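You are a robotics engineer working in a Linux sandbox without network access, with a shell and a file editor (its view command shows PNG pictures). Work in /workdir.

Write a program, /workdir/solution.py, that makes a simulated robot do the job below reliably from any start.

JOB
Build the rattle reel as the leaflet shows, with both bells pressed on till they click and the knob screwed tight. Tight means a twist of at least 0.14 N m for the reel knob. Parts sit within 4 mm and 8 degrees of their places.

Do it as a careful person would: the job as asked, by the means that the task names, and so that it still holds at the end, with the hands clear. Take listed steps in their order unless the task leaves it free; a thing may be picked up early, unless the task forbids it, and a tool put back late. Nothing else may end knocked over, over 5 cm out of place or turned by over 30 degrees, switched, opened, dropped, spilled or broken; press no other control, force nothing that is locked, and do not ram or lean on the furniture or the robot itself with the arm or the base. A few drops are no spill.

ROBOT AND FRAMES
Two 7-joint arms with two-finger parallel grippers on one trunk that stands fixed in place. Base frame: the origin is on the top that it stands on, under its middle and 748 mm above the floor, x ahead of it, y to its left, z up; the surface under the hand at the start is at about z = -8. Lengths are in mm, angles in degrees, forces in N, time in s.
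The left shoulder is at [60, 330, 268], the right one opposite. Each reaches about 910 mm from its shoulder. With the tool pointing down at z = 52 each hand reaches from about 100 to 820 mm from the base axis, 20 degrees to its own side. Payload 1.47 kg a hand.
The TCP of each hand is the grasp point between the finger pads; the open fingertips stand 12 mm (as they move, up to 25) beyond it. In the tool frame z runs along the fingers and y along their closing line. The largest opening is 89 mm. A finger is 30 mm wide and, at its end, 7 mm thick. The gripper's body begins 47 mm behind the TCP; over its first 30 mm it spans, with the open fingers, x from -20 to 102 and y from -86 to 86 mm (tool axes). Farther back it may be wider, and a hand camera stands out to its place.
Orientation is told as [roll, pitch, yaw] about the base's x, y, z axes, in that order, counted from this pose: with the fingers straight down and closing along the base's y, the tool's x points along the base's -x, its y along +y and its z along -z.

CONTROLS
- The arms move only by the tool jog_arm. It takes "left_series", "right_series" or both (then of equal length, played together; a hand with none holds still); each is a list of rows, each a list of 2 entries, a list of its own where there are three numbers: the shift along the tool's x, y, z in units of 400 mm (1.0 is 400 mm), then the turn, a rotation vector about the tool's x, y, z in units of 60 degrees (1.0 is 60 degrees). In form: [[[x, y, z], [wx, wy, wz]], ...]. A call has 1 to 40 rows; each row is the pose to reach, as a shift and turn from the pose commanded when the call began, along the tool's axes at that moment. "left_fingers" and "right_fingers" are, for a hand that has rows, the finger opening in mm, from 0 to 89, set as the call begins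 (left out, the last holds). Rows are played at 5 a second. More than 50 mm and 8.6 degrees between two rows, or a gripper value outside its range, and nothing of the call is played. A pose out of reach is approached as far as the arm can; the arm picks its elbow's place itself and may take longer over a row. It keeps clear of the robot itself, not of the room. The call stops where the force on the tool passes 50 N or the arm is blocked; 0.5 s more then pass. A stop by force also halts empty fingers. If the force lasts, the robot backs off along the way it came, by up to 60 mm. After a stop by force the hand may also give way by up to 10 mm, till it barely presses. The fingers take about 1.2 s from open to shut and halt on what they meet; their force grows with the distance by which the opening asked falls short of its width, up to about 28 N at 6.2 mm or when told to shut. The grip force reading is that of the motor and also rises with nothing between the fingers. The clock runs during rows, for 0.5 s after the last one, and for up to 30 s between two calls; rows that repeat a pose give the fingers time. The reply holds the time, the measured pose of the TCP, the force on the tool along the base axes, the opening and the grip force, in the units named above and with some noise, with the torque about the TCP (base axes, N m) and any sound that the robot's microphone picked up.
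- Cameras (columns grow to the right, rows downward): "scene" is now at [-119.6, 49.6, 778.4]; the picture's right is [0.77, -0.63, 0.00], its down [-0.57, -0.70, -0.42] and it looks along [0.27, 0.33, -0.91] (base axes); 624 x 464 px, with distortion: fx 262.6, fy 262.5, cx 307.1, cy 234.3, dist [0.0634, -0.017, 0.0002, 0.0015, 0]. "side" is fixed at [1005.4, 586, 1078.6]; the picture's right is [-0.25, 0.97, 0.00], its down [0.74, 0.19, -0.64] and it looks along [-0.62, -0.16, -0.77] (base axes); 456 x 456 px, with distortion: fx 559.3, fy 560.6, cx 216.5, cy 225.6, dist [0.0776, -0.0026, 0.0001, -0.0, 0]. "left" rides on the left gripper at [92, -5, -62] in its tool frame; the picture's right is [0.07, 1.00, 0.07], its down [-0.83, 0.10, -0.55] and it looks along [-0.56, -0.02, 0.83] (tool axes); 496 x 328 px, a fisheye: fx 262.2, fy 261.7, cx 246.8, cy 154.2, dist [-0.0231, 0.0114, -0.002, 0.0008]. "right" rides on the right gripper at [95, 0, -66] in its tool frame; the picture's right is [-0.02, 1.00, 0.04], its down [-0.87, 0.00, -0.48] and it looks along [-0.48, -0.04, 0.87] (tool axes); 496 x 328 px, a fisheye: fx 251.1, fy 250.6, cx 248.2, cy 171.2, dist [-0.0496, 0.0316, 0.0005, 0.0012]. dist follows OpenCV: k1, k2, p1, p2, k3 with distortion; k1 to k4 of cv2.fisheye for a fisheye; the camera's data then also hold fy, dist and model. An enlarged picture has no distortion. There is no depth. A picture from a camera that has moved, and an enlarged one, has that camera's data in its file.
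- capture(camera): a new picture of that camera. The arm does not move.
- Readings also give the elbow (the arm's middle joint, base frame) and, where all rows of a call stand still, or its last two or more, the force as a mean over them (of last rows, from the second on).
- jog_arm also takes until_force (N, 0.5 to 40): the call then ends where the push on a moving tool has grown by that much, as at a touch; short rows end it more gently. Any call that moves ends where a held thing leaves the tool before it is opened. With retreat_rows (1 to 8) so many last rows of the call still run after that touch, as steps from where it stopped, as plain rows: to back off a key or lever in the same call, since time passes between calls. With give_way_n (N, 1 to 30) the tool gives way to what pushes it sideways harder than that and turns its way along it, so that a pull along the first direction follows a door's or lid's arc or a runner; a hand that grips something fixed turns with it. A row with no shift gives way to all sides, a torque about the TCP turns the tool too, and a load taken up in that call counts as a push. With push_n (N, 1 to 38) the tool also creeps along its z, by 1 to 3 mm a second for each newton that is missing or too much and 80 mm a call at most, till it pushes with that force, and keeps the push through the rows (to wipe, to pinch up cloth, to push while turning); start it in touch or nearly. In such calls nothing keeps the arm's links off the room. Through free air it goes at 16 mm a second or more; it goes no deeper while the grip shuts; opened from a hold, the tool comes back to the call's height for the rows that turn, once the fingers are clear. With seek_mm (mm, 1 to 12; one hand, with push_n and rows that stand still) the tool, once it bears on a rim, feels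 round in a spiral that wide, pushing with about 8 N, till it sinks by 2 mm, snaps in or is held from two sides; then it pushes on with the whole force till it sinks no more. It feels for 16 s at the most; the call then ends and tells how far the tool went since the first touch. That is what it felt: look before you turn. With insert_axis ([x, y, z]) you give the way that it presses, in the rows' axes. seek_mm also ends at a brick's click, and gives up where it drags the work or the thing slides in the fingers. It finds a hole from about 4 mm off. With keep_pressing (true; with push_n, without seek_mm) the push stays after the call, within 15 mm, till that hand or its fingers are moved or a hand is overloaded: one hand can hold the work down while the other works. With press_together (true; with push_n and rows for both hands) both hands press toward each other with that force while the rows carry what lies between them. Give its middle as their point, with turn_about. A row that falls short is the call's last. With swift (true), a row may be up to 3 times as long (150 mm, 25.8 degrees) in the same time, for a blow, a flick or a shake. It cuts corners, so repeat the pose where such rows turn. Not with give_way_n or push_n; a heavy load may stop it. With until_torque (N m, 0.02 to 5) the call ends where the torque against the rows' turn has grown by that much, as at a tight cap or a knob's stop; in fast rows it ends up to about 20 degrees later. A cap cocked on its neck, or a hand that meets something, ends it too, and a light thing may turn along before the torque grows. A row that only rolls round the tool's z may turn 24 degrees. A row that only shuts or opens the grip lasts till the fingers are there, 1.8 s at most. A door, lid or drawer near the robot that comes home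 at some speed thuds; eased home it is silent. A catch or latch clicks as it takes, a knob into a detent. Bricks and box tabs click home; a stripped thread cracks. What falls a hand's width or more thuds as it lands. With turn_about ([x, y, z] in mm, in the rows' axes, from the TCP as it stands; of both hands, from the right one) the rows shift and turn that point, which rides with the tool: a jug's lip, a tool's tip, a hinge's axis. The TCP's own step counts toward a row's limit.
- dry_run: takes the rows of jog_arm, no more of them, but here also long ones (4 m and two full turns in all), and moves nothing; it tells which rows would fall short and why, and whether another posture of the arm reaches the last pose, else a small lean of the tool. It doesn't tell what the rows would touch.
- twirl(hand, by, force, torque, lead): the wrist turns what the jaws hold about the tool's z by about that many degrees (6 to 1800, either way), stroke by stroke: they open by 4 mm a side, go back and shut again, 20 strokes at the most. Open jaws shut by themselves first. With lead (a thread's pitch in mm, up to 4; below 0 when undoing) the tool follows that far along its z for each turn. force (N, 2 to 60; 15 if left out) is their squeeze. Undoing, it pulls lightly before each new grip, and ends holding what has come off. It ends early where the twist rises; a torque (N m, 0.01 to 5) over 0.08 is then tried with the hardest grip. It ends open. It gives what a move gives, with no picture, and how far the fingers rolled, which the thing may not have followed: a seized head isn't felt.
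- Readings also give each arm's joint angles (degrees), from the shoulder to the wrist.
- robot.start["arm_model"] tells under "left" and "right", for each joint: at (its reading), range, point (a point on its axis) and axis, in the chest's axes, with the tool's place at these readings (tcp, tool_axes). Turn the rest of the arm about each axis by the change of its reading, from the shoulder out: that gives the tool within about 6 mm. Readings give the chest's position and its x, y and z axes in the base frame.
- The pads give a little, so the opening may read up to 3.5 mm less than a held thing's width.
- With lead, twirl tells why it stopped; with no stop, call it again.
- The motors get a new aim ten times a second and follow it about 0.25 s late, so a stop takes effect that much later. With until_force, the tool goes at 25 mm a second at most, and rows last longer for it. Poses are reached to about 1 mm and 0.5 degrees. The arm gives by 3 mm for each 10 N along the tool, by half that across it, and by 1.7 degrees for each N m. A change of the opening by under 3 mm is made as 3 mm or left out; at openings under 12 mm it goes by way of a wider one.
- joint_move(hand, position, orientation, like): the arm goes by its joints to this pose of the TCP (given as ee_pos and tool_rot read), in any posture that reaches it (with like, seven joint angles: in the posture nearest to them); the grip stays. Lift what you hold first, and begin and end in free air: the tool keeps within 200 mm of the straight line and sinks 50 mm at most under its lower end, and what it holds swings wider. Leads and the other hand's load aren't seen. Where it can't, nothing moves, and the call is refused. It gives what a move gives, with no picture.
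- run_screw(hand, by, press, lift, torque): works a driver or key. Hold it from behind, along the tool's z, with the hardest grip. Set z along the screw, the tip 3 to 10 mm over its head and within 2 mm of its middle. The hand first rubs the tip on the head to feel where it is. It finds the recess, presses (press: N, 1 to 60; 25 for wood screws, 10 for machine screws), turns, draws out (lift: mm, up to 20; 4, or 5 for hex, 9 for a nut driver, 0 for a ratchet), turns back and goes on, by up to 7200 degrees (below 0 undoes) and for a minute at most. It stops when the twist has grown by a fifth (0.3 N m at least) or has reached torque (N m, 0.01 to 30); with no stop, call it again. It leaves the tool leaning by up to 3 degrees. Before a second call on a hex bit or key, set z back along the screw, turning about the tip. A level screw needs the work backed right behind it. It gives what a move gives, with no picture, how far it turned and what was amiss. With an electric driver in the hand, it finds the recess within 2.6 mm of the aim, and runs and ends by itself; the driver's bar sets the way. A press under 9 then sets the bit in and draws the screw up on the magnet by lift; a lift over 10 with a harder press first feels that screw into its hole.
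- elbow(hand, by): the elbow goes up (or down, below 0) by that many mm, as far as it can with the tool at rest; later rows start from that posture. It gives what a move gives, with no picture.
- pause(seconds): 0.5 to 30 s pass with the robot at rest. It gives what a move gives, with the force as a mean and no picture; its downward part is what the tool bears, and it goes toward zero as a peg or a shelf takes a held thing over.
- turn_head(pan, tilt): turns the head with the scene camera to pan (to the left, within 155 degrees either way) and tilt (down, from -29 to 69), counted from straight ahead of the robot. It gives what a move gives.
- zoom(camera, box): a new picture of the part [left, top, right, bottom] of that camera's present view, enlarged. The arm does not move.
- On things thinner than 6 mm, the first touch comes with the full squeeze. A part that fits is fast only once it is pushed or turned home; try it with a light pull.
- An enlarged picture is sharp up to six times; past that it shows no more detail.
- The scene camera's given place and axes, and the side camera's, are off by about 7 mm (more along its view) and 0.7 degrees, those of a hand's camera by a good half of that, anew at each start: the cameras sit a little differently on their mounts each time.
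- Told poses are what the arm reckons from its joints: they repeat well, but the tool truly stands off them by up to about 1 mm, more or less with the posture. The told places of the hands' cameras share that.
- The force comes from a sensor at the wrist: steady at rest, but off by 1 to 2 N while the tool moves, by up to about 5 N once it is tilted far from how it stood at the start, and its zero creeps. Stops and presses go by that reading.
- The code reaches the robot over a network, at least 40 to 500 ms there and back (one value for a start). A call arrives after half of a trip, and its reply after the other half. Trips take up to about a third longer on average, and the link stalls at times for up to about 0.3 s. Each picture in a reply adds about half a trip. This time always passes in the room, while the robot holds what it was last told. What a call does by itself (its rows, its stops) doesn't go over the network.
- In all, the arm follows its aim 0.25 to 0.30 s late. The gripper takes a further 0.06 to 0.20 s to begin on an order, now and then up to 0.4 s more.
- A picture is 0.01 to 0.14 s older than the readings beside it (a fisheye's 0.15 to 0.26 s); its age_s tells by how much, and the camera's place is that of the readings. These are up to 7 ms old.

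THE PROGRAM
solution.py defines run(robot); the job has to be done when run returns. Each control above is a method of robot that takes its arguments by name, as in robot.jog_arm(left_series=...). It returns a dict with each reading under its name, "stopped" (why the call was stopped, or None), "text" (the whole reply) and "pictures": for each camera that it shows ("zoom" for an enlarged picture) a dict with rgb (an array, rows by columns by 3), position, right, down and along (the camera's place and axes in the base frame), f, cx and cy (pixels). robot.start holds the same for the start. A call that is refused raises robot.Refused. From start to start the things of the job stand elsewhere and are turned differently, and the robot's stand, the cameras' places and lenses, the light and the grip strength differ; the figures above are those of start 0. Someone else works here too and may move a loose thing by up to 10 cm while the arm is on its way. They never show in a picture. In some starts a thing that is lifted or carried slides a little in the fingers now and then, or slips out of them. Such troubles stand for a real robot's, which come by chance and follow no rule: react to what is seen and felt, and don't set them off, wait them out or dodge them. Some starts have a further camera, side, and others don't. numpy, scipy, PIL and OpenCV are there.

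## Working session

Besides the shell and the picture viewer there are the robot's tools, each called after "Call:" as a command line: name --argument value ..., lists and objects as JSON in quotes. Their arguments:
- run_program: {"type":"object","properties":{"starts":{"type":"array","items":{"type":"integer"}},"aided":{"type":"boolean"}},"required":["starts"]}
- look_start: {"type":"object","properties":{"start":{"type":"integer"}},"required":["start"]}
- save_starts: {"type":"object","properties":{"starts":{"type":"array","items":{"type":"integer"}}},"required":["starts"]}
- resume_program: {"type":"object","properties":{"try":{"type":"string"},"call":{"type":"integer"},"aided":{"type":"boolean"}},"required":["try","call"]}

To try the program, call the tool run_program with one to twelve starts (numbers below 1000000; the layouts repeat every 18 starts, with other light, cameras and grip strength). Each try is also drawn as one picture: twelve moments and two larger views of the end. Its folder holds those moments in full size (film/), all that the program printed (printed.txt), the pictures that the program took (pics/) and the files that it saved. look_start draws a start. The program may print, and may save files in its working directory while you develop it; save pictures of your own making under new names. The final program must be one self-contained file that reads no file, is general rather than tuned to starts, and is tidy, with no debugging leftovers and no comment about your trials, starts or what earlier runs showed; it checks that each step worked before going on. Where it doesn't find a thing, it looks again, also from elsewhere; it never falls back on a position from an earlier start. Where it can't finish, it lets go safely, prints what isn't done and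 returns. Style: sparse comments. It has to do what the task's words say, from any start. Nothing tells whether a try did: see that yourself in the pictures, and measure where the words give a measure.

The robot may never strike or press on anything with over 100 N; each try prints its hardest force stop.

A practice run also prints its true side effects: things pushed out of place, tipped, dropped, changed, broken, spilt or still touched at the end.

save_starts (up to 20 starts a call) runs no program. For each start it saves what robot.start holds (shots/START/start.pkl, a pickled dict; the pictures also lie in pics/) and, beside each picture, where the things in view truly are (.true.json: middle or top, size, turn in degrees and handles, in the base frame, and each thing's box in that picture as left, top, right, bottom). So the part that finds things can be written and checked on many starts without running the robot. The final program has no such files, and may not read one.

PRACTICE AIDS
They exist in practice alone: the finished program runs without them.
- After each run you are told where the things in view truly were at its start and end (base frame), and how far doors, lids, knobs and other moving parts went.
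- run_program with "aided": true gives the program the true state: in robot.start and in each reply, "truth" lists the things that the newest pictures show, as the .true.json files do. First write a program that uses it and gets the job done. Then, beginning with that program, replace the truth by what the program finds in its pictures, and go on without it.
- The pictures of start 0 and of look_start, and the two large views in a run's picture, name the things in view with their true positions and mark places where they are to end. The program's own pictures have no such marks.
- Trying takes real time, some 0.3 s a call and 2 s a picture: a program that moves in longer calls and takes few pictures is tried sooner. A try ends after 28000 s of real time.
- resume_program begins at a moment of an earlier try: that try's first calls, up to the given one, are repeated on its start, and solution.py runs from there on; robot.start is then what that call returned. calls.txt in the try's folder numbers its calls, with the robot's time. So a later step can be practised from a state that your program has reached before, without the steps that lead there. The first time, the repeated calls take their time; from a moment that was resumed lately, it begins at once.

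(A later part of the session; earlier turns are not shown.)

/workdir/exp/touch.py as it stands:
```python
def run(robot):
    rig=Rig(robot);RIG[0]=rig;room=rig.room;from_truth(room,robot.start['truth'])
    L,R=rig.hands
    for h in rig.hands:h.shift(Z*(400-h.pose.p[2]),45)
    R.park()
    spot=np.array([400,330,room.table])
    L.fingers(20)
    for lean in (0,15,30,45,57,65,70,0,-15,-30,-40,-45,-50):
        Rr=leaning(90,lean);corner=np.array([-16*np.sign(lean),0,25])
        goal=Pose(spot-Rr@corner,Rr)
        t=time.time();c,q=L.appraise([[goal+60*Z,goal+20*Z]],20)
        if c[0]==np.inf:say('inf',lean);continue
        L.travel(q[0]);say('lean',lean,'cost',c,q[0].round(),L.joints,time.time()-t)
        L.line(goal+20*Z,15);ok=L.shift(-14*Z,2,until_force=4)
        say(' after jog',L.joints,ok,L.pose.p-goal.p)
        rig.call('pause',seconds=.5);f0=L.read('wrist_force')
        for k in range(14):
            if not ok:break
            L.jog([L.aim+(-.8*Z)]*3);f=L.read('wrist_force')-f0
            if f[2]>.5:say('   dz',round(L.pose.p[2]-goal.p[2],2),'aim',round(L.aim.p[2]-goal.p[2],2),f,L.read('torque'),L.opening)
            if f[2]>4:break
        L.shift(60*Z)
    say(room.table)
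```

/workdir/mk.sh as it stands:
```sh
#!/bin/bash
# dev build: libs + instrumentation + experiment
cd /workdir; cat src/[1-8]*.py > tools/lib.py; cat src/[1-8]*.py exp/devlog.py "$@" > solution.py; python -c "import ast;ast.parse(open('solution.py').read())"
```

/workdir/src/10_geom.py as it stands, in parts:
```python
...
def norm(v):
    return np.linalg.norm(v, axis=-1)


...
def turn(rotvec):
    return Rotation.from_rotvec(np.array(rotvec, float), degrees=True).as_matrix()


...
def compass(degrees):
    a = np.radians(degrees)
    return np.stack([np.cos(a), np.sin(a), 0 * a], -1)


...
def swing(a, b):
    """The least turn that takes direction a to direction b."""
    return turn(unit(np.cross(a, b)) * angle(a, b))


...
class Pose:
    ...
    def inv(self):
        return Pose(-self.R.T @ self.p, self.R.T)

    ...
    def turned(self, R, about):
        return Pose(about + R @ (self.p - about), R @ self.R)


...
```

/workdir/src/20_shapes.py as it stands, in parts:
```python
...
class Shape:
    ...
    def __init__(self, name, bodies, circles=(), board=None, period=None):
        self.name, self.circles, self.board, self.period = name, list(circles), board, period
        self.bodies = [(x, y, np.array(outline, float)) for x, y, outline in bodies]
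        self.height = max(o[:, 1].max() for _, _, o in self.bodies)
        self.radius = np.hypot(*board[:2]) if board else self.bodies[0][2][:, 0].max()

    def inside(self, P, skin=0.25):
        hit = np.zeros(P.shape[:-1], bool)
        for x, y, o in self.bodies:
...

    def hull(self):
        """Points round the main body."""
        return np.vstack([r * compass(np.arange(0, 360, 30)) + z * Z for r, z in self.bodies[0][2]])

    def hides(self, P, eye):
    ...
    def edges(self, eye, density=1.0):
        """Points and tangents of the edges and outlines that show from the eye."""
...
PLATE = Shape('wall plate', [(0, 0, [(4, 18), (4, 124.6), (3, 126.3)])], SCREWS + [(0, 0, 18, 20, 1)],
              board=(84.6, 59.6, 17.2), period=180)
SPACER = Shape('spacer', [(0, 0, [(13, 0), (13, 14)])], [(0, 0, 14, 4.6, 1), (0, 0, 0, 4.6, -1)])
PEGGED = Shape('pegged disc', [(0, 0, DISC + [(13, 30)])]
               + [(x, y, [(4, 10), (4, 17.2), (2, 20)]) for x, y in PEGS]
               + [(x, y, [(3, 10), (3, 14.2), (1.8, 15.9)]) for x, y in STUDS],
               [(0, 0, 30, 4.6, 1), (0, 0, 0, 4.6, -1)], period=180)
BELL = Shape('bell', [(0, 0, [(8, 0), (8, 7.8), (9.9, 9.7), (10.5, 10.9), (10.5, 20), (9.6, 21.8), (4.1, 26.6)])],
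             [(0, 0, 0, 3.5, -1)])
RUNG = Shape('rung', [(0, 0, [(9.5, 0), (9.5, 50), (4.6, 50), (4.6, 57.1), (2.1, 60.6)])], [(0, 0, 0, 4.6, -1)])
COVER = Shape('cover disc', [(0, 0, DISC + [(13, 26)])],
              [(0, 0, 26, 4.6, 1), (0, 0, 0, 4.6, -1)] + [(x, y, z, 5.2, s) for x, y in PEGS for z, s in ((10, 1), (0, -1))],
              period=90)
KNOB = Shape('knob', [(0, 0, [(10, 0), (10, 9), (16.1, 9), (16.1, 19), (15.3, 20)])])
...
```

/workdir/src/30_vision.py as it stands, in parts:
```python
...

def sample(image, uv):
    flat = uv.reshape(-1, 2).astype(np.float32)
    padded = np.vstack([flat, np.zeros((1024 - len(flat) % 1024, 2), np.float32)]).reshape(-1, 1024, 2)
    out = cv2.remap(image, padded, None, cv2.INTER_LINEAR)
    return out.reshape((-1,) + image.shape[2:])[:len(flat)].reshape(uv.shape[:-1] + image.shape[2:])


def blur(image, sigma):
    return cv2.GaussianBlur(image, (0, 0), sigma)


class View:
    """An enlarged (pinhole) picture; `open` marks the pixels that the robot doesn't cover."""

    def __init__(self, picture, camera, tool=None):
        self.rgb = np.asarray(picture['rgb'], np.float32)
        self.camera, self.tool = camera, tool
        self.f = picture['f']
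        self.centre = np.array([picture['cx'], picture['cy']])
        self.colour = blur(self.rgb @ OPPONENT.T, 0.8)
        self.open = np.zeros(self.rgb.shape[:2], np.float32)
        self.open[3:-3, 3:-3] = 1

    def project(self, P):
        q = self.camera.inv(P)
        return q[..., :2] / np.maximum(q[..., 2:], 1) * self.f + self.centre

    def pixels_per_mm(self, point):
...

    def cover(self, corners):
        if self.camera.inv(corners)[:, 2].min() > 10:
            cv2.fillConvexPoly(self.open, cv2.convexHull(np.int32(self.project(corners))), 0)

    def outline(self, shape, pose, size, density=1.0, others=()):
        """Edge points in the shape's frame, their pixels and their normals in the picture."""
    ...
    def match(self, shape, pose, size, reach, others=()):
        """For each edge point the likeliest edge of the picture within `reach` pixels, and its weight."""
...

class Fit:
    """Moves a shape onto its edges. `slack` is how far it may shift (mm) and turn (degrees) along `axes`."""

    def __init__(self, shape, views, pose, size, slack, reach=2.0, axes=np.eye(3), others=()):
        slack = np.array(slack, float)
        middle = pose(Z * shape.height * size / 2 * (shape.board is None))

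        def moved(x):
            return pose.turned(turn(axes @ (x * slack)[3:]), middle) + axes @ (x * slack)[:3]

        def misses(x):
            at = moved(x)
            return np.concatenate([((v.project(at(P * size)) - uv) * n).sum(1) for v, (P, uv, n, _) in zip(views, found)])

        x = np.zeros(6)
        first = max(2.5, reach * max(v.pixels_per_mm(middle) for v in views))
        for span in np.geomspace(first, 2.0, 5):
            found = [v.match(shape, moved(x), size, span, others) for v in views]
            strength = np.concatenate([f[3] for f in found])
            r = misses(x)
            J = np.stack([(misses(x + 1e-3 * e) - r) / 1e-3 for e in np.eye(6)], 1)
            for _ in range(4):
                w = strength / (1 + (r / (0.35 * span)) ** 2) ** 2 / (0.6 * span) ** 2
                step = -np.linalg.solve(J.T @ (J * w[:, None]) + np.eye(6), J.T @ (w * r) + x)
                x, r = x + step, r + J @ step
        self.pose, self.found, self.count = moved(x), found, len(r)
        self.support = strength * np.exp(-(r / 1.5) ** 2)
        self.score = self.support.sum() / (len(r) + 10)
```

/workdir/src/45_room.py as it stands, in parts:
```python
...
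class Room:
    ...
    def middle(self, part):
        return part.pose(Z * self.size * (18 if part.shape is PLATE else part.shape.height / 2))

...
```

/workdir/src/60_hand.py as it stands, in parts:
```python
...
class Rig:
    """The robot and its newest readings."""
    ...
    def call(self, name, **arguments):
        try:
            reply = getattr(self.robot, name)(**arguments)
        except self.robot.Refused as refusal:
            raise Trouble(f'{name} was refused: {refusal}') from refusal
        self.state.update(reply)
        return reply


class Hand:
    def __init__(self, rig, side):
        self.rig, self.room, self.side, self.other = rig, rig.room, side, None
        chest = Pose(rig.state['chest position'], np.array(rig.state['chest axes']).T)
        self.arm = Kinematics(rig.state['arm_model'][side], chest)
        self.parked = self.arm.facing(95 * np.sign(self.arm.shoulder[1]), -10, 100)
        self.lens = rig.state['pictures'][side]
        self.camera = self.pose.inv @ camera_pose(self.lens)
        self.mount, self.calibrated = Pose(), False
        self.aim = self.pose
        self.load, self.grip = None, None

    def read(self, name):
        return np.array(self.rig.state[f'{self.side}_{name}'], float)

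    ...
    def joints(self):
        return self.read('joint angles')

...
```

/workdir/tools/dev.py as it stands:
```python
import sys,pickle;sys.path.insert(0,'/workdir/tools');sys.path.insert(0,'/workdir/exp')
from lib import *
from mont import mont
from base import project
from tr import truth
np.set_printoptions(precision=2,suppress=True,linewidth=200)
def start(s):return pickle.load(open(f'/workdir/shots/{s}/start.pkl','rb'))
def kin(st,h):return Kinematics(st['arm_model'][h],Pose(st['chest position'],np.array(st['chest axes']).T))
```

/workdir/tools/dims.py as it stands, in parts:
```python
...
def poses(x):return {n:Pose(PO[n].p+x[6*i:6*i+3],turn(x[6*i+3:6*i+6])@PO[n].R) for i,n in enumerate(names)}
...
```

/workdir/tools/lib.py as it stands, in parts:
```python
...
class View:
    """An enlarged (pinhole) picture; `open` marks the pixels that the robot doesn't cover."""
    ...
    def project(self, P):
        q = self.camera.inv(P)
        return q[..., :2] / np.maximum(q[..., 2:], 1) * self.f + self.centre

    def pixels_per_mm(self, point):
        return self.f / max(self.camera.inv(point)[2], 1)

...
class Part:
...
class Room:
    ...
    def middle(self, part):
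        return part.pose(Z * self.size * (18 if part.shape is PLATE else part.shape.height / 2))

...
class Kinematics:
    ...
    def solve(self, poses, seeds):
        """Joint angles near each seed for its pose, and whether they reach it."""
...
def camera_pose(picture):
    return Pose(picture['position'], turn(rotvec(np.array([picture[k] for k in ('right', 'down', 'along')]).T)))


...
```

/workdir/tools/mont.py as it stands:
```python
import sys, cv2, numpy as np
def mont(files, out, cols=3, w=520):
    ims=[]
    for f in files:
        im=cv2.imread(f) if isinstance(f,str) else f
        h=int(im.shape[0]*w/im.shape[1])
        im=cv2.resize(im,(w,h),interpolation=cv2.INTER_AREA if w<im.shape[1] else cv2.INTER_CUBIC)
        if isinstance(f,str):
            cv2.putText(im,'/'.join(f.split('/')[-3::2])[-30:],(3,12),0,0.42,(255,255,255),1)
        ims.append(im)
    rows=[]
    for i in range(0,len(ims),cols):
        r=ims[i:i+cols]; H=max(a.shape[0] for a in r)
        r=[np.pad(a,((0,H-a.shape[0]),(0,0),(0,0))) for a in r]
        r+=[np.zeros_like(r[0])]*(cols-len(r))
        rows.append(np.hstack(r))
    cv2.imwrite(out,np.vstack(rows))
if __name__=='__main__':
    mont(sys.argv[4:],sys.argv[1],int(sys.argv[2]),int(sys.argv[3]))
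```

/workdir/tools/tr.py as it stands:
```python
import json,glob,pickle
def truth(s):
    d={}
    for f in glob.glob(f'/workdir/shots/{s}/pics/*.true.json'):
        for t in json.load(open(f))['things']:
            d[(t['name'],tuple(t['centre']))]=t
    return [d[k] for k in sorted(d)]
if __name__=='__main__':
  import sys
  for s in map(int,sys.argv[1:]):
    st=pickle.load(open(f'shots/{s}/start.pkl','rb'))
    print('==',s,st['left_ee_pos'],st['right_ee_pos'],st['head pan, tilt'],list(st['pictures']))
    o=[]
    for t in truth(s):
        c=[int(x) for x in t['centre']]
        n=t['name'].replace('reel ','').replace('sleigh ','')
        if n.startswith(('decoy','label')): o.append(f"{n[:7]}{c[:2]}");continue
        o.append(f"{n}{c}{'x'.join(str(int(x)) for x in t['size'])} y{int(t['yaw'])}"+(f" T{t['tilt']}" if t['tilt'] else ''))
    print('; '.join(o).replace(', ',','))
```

View /tmp/a.png

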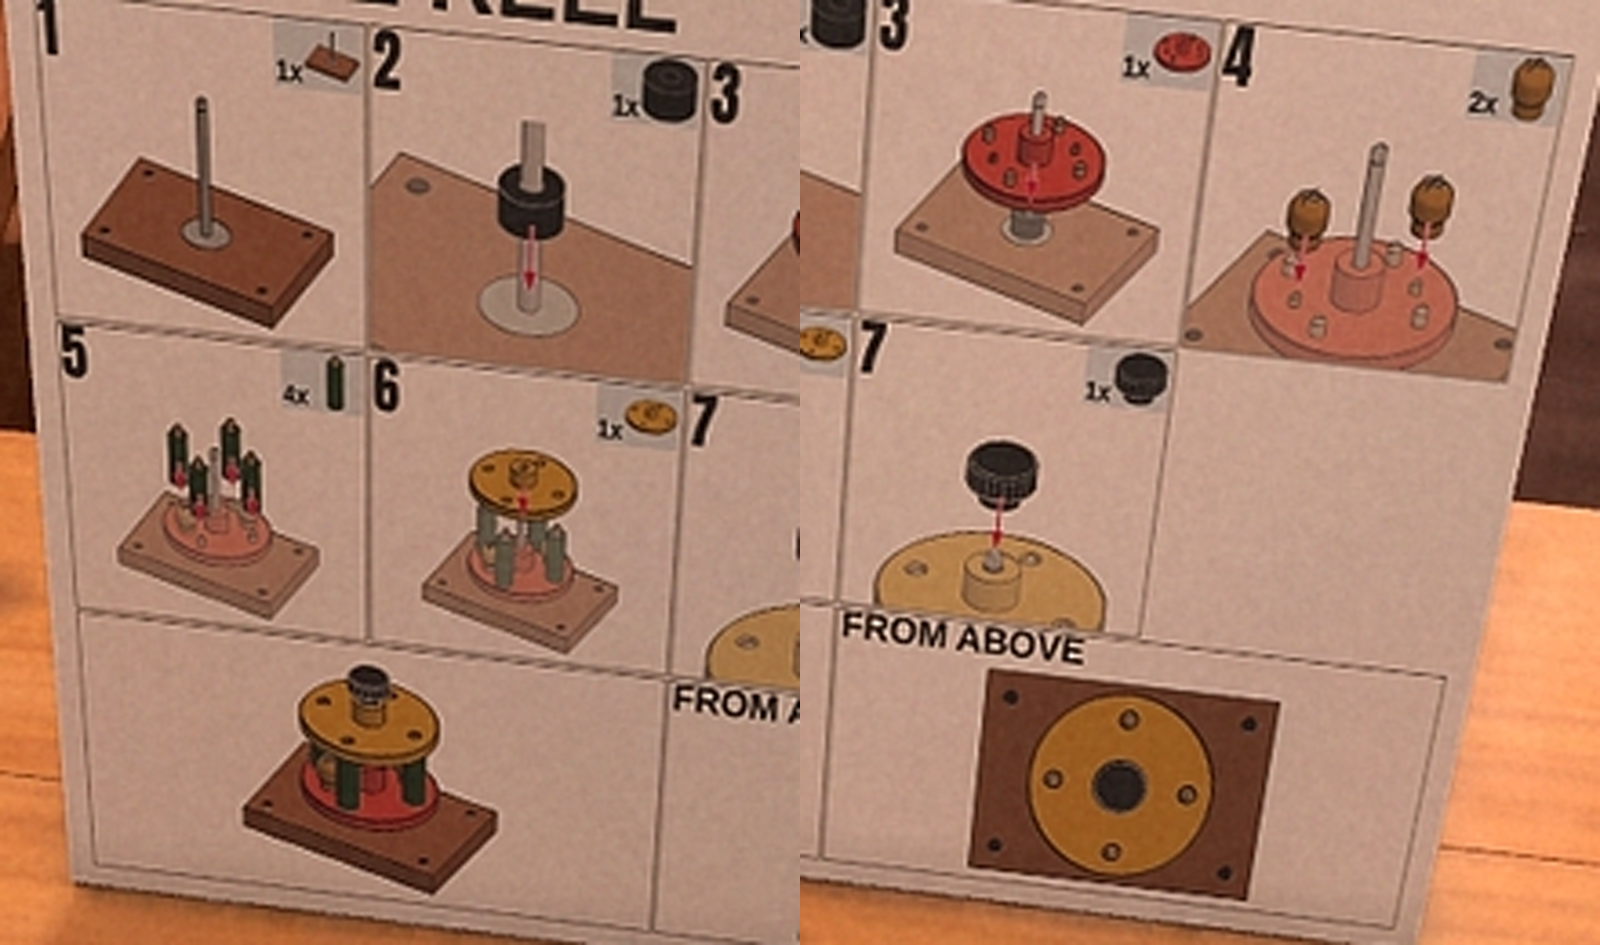

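```bash
cd /workdir && cat > tools/data.py <<'E'
from dev import *
import glob
NAMES={'reel wall plate':PLATE,'axle spacer':SPACER,'pegged disc':PEGGED,'reel rung':RUNG,'cover disc':COVER,'sleigh bell':BELL,'reel knob':KNOB}
def survey(s):
    L=pickle.load(open(glob.glob(f'/workdir/runs/00[56]_start{s}/log.pkl')[0],'rb'))
    return L
SS=[0,1,3,4,5,6,7,8,9,11,12,13,15,16,17]
def true_room(s):
    room=Room(start(s)['head pan, tilt'][0]);T=truth(s)
    for t in T:
        if t['name']=='reel wall plate':room.size=t['size'][0]/170;room.table=t['foot_top_z'][0]
    for t in T:
        c=np.array(t['centre'],float)
        if t['name'] in NAMES:
            sh=NAMES[t['name']];R=turn(Z*t['yaw'])@turn(Y*t['tilt']);room.parts.append(Part(sh,Pose(c-R[:,2]*sh.height*room.size/2,R)))
        if t['name']=='reel leaflet':room.leaflets.append(Pose(c*[1,1,0]+Z*room.table-compass(t['yaw']+90)*t['size'][1]/2,turn(Z*t['yaw'])))
    return room
E
cat > /tmp/t.py <<'E'
import sys;sys.path.insert(0,'/workdir/tools')
from data import *
rows=[]
for s in SS:
    L=survey(s);room=true_room(s);V=[View(l['pic'],camera_pose(l['pic'])) for l in L[2:6]]
    row=[]
    print(s,round(room.size,3),room.table,end='; ')
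    for p in sorted(room.parts,key=lambda p:p.shape.name):
        m=room.middle(p);v=min(V,key=lambda v:abs((v.project(m)-[312,229])/[312,229]).max());c=v.project(m);r=int(max(40,p.shape.radius+15)*v.pixels_per_mm(m))
        row.append(cv2.resize(cv2.getRectSubPix(v.rgb.astype(np.uint8),(2*r,2*r),tuple(c)),(116,116),interpolation=cv2.INTER_CUBIC))
    row+=[row[0]*0]*(11-len(row))
    rows.append(np.vstack(row))
cv2.imwrite('/tmp/a.png',np.hstack(rows)[:,:,::-1])
E
python /tmp/t.py
```

```text
0 0.971 -8.0; 1 0.971 -10.0; 3 0.965 -7.0; 4 0.994 -1.0; 5 0.994 -2.0; 6 0.929 -1.0; 7 0.935 -8.0; 8 0.947 -3.0; 9 0.976 -7.0; 11 0.965 -8.0; 12 0.988 -9.0; 13 0.953 0.0; 15 0.953 -7.0; 16 0.924 -4.0; 17 0.947 -1.0; 
```

View /tmp/a.png

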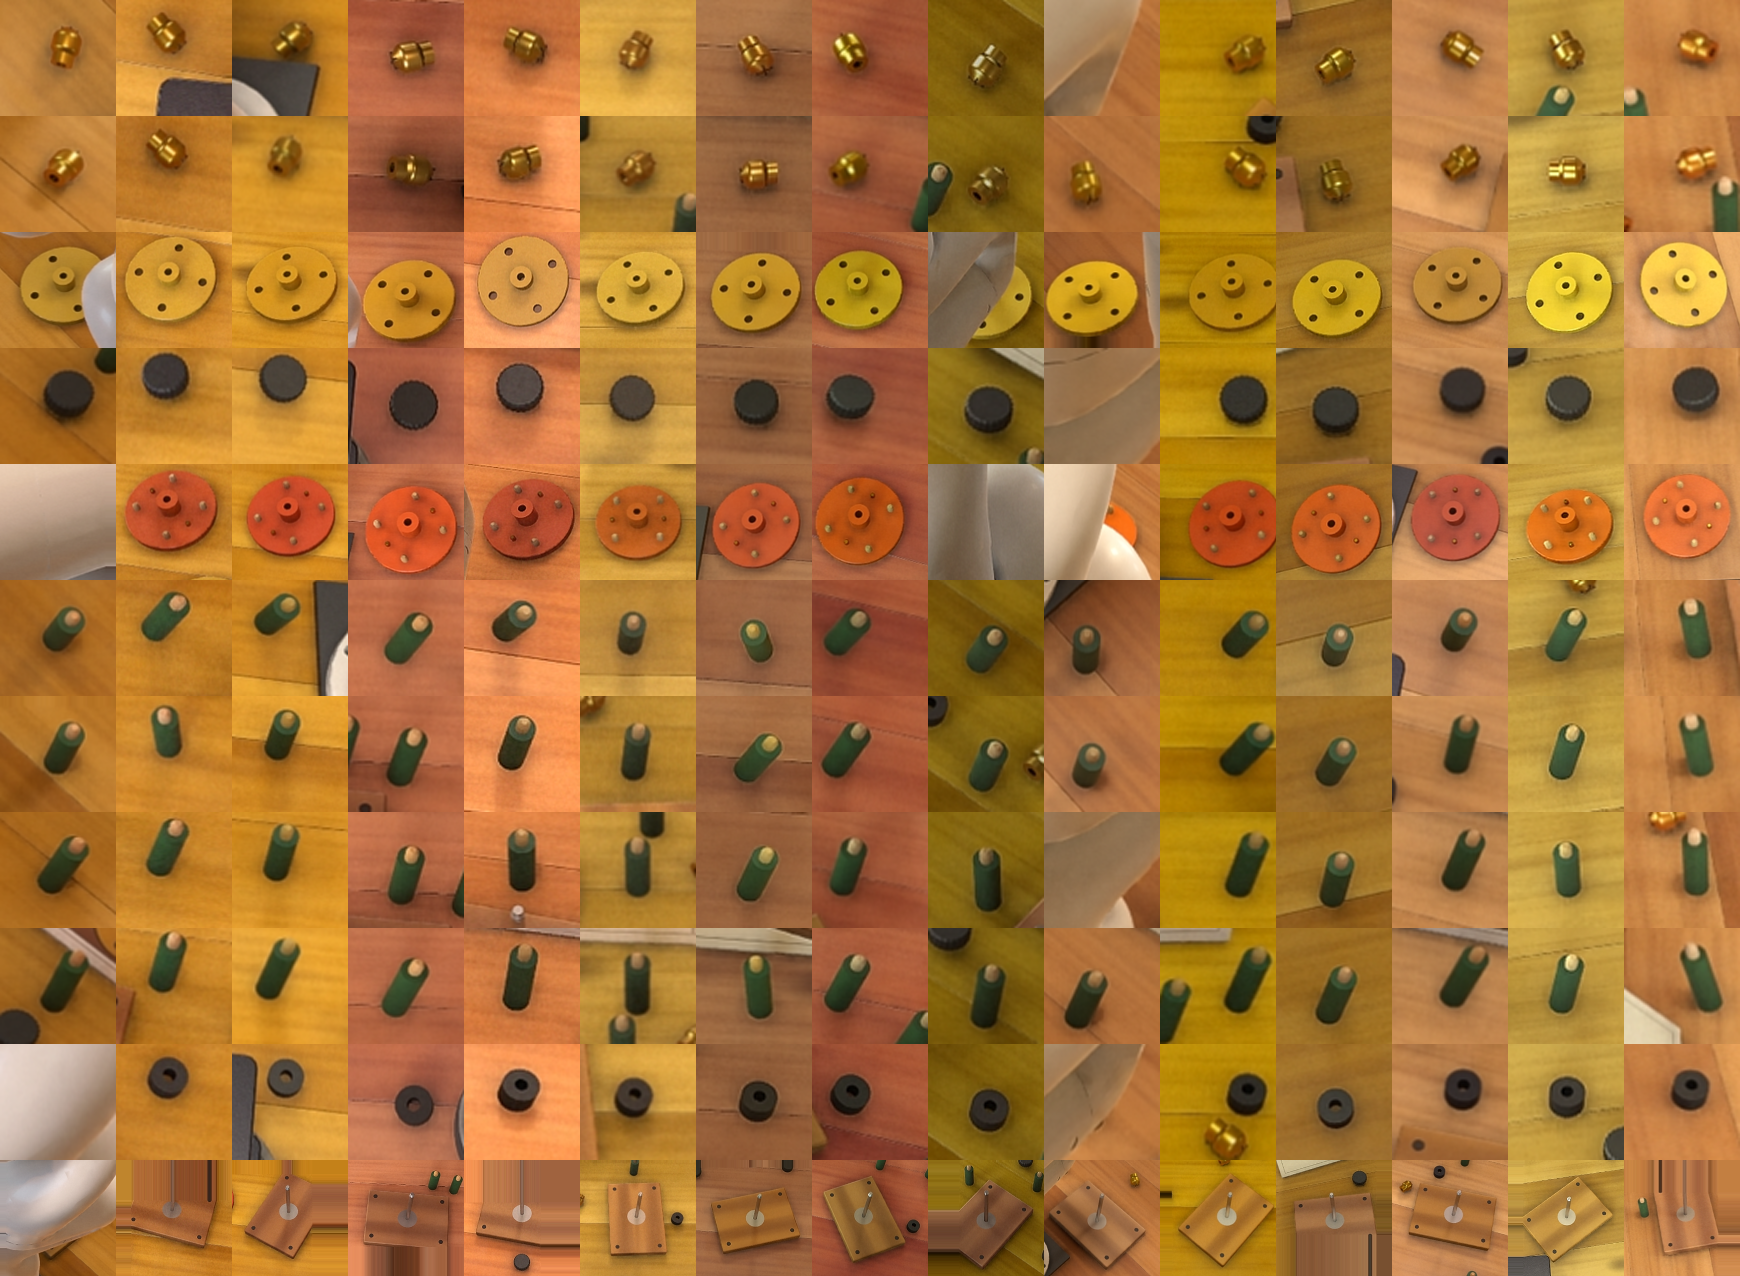

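```bash
cd /workdir && python - <<'E'
s=open('src/30_vision.py').read()
s=s.replace('''    """An enlarged (pinhole) picture; `open` marks the pixels that the robot doesn't cover."""

    def __init__(self, picture, camera, tool=None):
        self.rgb = np.asarray(picture['rgb'], np.float32)
        self.camera, self.tool = camera, tool
        self.f = picture['f']
        self.centre = np.array([picture['cx'], picture['cy']])
''','''    """A pinhole picture; `open` marks the pixels that the robot doesn't cover."""

    def __init__(self, picture, camera, tool=None):
        self.rgb = np.asarray(picture['rgb'], np.float32)
        self.camera, self.tool = camera, tool
        self.f, self.centre = picture['f'], np.array([picture['cx'], picture['cy']])
''')
s=s.replace('''    def cover(self, corners):
        if self.camera.inv(corners)[:, 2].min() > 10:
            cv2.fillConvexPoly(self.open, cv2.convexHull(np.int32(self.project(corners))), 0)
''','''    def paint(self, mask, corners, value):
        if self.camera.inv(corners)[:, 2].min() > 10:
            cv2.fillConvexPoly(mask, cv2.convexHull(np.int32(self.project(corners).round())), value)

    def cover(self, corners):
        self.paint(self.open, corners, 0)

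    def shows(self, points):
        return (sample(self.open, self.project(points)) > 0.99).mean()

    def grain(self, sigma):
        """Edge strength (0 to 1) times the cosine and sine of twice the edge's direction."""
        if sigma not in self.grains:
            colour = blur(self.colour, sigma / 2)
            gx, gy = (cv2.Sobel(colour, -1, *d) * sigma / 8 / np.sqrt(colour[..., :1] + 15) for d in ((1, 0), (0, 1)))
            xx, yy, xy = (gx * gx).sum(2), (gy * gy).sum(2), (gx * gy).sum(2)
            self.grains[sigma] = blur(np.dstack([xx - yy, 2 * xy]) * (self.open / (xx + yy + 0.3 ** 2))[..., None], sigma / 2)
        return self.grains[sigma]

    def search(self, shape, poses, size, reach, others=(), step=1.5):
        """Slides the shape in each pose up to `reach` mm over the table; (score, pose) pairs, the best first."""
        span = np.arange(-reach, reach + 0.1, step)
        shifts = np.stack(np.meshgrid(span, span, [0]), -1).reshape(-1, 3)
        grain = self.grain(max(1, round(step * self.pixels_per_mm(poses[0].p) * 0.8)))
        found = []
        for pose in poses:
            P, _, n = self.outline(shape, pose, size, 0.5, others)
            wanted = np.c_[n[:, 0] ** 2 - n[:, 1] ** 2, 2 * n[:, 0] * n[:, 1]]
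            score = np.einsum('spk,pk->s', sample(grain, self.project(pose(P * size) + shifts[:, None])), wanted)
            found.append((score.max() / (len(P) + 5), pose + shifts[score.argmax()]))
        return sorted(found, key=lambda f: -f[0])
''')
s=s.replace('''        self.open[3:-3, 3:-3] = 1
''','''        self.open[3:-3, 3:-3] = 1
        self.grains = {}
''')
s=s[:s.index('class Fit:')]+'''class Fit:
    """Moves a shape onto its edges. `slack` is how far it may shift (mm) and turn (degrees) along `axes`."""

    def __init__(self, shape, views, pose, size, slack, reach=2.0, axes=np.eye(3), others=(), growth=0.0):
        slack = np.r_[slack, growth]
        middle = pose(shape.middle * size)

        def moved(x):
            x = x * slack
            return pose.turned(turn(axes @ x[3:6]), middle) + axes @ x[:3], size + x[6]

        def misses(x):
            at, grown = moved(x)
            return np.concatenate([((v.project(at(P * grown)) - uv) * n).sum(1) for v, (P, uv, n, _) in zip(views, found)])

        x = np.zeros(7)
        scale = max(v.pixels_per_mm(middle) for v in views)
        last = max(2.0, 0.5 * scale)
        for span in np.geomspace(max(1.25 * last, reach * scale), last, 5):
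            found = [v.match(shape, *moved(x), span, others) for v in views]
            strength = np.concatenate([f[3] for f in found])
            r = misses(x)
            J = np.stack([(misses(x + 1e-3 * e) - r) / 1e-3 for e in np.eye(7)], 1)
            for _ in range(4):
                w = strength / (1 + (r / (0.35 * span)) ** 2) ** 2 / (0.6 * span) ** 2
                step = -np.linalg.solve(J.T @ (J * w[:, None]) + np.eye(7), J.T @ (w * r) + x)
                x, r = x + step, r + J @ step
        self.shape, self.found, (self.pose, self.size) = shape, found, moved(x)
        self.support = strength * np.exp(-(r / (0.75 * last)) ** 2)
        self.score = self.support.sum() / (len(r) + 10)


'''
s=s.replace('''def sample(image, uv):
    flat = uv.reshape(-1, 2).astype(np.float32)''','''def sample(image, uv):
    flat = np.clip(uv.reshape(-1, 2), -9, 9999).astype(np.float32)''')
open('src/30_vision.py','w').write(s)

s=open('src/20_shapes.py').read()
s=s.replace('''self.bodies[0][2][:, 0].max()

''','''self.bodies[0][2][:, 0].max()
        self.middle = Z * (board[2] if board else self.height / 2)

''',1)
s=s.replace('''        """Points round the main body."""
        return np.vstack([r * compass(np.arange(0, 360, 30)) + z * Z for r, z in self.bodies[0][2]])
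''','''        """Points round the board, or else round the main body."""
        if self.board:
            return np.array(list(itertools.product((-1, 1), (-1, 1), (0, 1)))) * np.add(self.board, (spare, spare, 0))
        ring = compass(np.arange(0, 360, 30))
        return np.vstack([(r + spare) * ring + (z + spare * (2 * z / self.height - 1)) * Z for r, z in self.bodies[0][2]])

    def rests(self, tilt, spot, size):
        """Its poses, every way round, when it lies at this tilt with its middle over the spot."""
        yaws = np.arange(0, 360, 15) if tilt % 180 else np.arange(0, self.period or 1, 400 / self.radius)
        tipped = Pose(R=turn(Y * tilt))
        tipped += -size * (tipped(self.middle) * [1, 1, 0] + Z * tipped(self.hull())[:, 2].min())
        return [Pose(spot, turn(Z * yaw)) @ tipped for yaw in yaws]
''').replace('def hull(self):','def hull(self, spare=0.0):')
open('src/20_shapes.py','w').write(s)
s=open('src/45_room.py').read()
s=s.replace("part.pose(Z * self.size * (18 if part.shape is PLATE else part.shape.height / 2))","part.pose(part.shape.middle * self.size)")
open('src/45_room.py','w').write(s)
E
cat > src/40_finding.py <<'E'
# ---------------------------------------------------------------- finding things on the table

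MAP_CORNER, MAP_SIZE = np.array([-100, 900]), (900, 1800)
FLAT = [3, 3, 0, 0, 0, 8]


def round_kernel(radius):
    return cv2.getStructuringElement(cv2.MORPH_ELLIPSE, (2 * radius + 1,) * 2)


def peaks(image, apart, least, most):
    rows, columns = np.nonzero((image > least) & (image == cv2.dilate(image, np.ones((apart, apart)))))
    return np.c_[columns, rows][np.argsort(-image[rows, columns])[:most]]


def looks_like(shape, paint, ground):
    """Whether the colours within an outline, and those round it, suit the shape."""
    (r, g, b), (wood, *_) = np.median(paint, 0) + 8, np.median(ground, 0) + 8
    mottle = np.diff(np.percentile(np.log(paint[:, 1] + 20), [8, 92]))[0]
    if shape in (SPACER, KNOB):
        return r < 0.65 * wood and 0.85 * g < r < 1.7 * g and b > 0.5 * r
    if shape is RUNG:
        return r < 0.65 * wood and g > 0.92 * r and g > 1.05 * b
    if shape is BELL:
        return r > 0.95 * g and g > 1.3 * b and mottle > 0.35
    if shape is PEGGED:
        return r > 1.55 * g
    return shape is PLATE or 0.9 * g < r < 1.65 * g and g > 1.25 * b


class Overhead(View):
    """Pictures from one place, redrawn as if taken straight down, at a pixel to each mm of the table."""

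    def __init__(self, views, table):
        eye = views[0].camera.p
        self.table, camera = table, Pose(eye, np.diag([1, -1, -1]))
        lens = dict(f=eye[2] - table, cx=eye[0] - MAP_CORNER[0], cy=MAP_CORNER[1] - eye[1])
        rays = camera.R @ np.array([[1, 0, -lens['cx']], [0, 1, -lens['cy']], [0, 0, lens['f']]])
        rgb, shown = np.zeros(MAP_SIZE[::-1] + (3,), np.float32), np.zeros(MAP_SIZE[::-1], np.float32)
        columns, rows = np.meshgrid(*map(np.arange, MAP_SIZE), sparse=True)
        for v in views:
            H = np.array([[v.f, 0, v.centre[0]], [0, v.f, v.centre[1]], [0, 0, 1]]) @ v.camera.R.T @ rays
            frame = blur(np.pad(np.ones_like(v.open[8:-8, 8:-8]), 8), 3)
            part, share, free = (cv2.warpPerspective(a, H, MAP_SIZE, flags=cv2.INTER_LINEAR | cv2.WARP_INVERSE_MAP)
                                 for a in (v.rgb, frame, v.open))
            share *= H[2, 0] * columns + H[2, 1] * rows + H[2, 2] > 0
            rgb += share[..., None] * (part - rgb)
            shown += share * (free - shown)
        super().__init__(dict(lens, rgb=rgb), camera)
        self.open *= shown > 0.98
        tone = np.log(cv2.medianBlur(np.uint8(rgb), 5) + np.float32(25))
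        self.busy = cv2.morphologyEx(tone, cv2.MORPH_GRADIENT, round_kernel(2)).max(2)

    def spot(self, uv, height=0.0):
        """The place on the table under what shows at this pixel from this height."""
        ray = self.camera.R @ np.r_[uv - self.centre, self.f]
        return self.camera.p + ray * (1 - height / self.f) - height * Z

    def rings(self, radius, height, most):
        radius *= self.f / (self.f - height)
        x, y = np.meshgrid(*[np.arange(-int(radius) - 6, int(radius) + 7)] * 2)
        band = np.exp(-((np.hypot(x, y) - radius) / (1 + 0.03 * radius)) ** 2 + 2j * np.arctan2(y, x))
        band /= abs(band).sum()
        score = sum(cv2.filter2D(self.grain(2)[..., i], -1, k) for i, k in enumerate((band.real, band.imag)))
        return [self.spot(uv, height) for uv in peaks(score, 41, 0.25, most)]

    def specks(self):
        """Small dark or glinting things with calm table round them."""
        tone = np.log(cv2.pyrDown(self.rgb) + 25)
        free = cv2.pyrDown(self.open)
        dark = cv2.morphologyEx(tone, cv2.MORPH_BLACKHAT, round_kernel(12)).max(2) * free
        ring = np.float32(round_kernel(22) - np.pad(round_kernel(15), 7))
        unrest, seen = (cv2.filter2D(a, -1, ring) for a in (cv2.pyrDown(np.float32(self.busy > 0.15)) * free, free))
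        score = blur(dark, 3) * (free > 0.99)
        return [self.spot(2 * uv, 12) for uv in peaks(score, 17, 0.18, 300) if unrest[uv[1], uv[0]] < 0.3 * seen[uv[1], uv[0]]]

    def colours(self, shape, pose, size):
        """The colours within the shape's outline and round it."""
        marks = np.zeros(self.open.shape, np.uint8)
        for spare, mark in ((14, 2), (5, 0), (-2, 1)):
            self.paint(marks, pose(shape.hull(spare) * size), mark)
        x, y, w, h = cv2.boundingRect(marks)
        window = np.s_[y:y + h, x:x + w]
        return [self.rgb[window][(marks[window] == mark) & (self.open[window] > 0)] for mark in (1, 2)]

    def identify(self, shape, tilt, spot, size, growth, reach=8):
        sizes = size + growth * np.array([-1, 0, 1]) if growth and shape.period else [size]
        (_, pose), size = max(((self.search(shape, shape.rests(tilt, spot, s), s, reach)[0], s) for s in sizes),
                              key=lambda found: found[0][0])
        return Fit(shape, [self], pose, size, FLAT, growth=growth / 2)


E
python - <<'E'
s=open('/workdir/src/60_hand.py').read()
s=s.replace('''        self.state.update(reply)
        return reply
''','''        self.state.update(reply)
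        return reply

    def mask(self, view, spare):
        """Covers the arms and the mast in a picture."""
        pole = np.linspace(100 * Z, 690 * Z - 116 * X, 40)
        mast = np.vstack([[0, 0, 25, 56], np.linspace([-95, 0, 90, 32], [58, 0, 90, 32], 8), np.c_[pole, [24] * 40]])
        balls = [(mast[:, :3] @ turn(Z * self.room.pan).T, mast[:, 3])]
        for hand in self.hands:
            (P,), r = hand.arm.balls(hand.joints[None], hand.balls(hand.opening))
            far = norm(P - view.camera.p) > (200 if norm(hand.pose.p - view.camera.p) < 150 else 0)
            balls.append((P[far], r[far]))
            view.cover(hand.arm.shoulder * [1, 1, 0] + (110 + spare) * compass(np.arange(45, 360, 90)))
        for P, r in balls:
            for p, radius in zip(P, r):
                ray = p - view.camera.p
                view.cover(p + (1.05 * radius + spare * norm(ray) / 800) * compass(np.arange(0, 360, 30)) @ swing(Z, ray).T)
''')
open('/workdir/src/60_hand.py','w').write(s)
E
cat >> tools/data.py <<'E'
class FakeRobot:
    def __init__(self,st):self.start=st
def views_of(s):
    L=survey(s);st=start(s);rig=Rig(FakeRobot(st));out=[]
    for grp in (L[1:6],L[6:7],L[7:8],L[8:9]):
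        if not grp:continue
        rig.state.update(grp[0]['st']);V=[View(l['pic'],camera_pose(l['pic'])) for l in grp]
        for v,l in zip(V,grp):
            rig.mask(v,22 if l['cam']=='scene' else 10)
            if l['cam']!='scene':
                h=rig.hands[l['cam']=='right'];tool=h.pose;y,tip,spare=44,12,6
                for side in(-1,1):v.cover(tool([(x, side * (y + out), z) for x in (-16 - spare, 16 + spare) for out, z in ((-spare, tip + spare), (8 + spare, tip + spare), (14 + spare, tip - 10), (30, tip - 60), (-spare, tip - 60))]))
        out.append(V)
    return out
E
./mk.sh exp/touch.py; cat > /tmp/t.py <<'E'
import sys,time;sys.path.insert(0,'/workdir/tools')
from data import *
ims=[]
for s in (0,4,5,9,12,17):
    V=views_of(s)[0];t=time.time();o=Overhead(V,-5);t1=time.time()
    A=o.specks();B=o.rings(52,10,5);C=o.rings(19.4,17,5);print(s,t1-t,time.time()-t1,len(A),len(B),len(C))
    im=(o.rgb*(.5+.5*o.open[...,None])).astype(np.uint8)[:,:,::-1].copy()
    for S,r,c in((A,25,(255,255,0)),(B,60,(0,255,0)),(C,35,(255,0,255))):
        for p in S:cv2.circle(im,np.int32(o.project(p+12*Z)),r,c,3)
    ims.append(np.rot90(im).copy())
mont(ims,'/tmp/a.png',2,950)
E
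python /tmp/t.py
```

```text
0 0.32598066329956055 0.42771005630493164 73 5 5
4 0.273303747177124 0.39862537384033203 91 5 5
5 0.2470693588256836 0.3936476707458496 97 5 5
9 0.24049019813537598 0.40264463424682617 104 5 5
12 0.26910901069641113 0.3934602737426758 153 5 5
17 0.2385404109954834 0.3927338123321533 108 5 5
```

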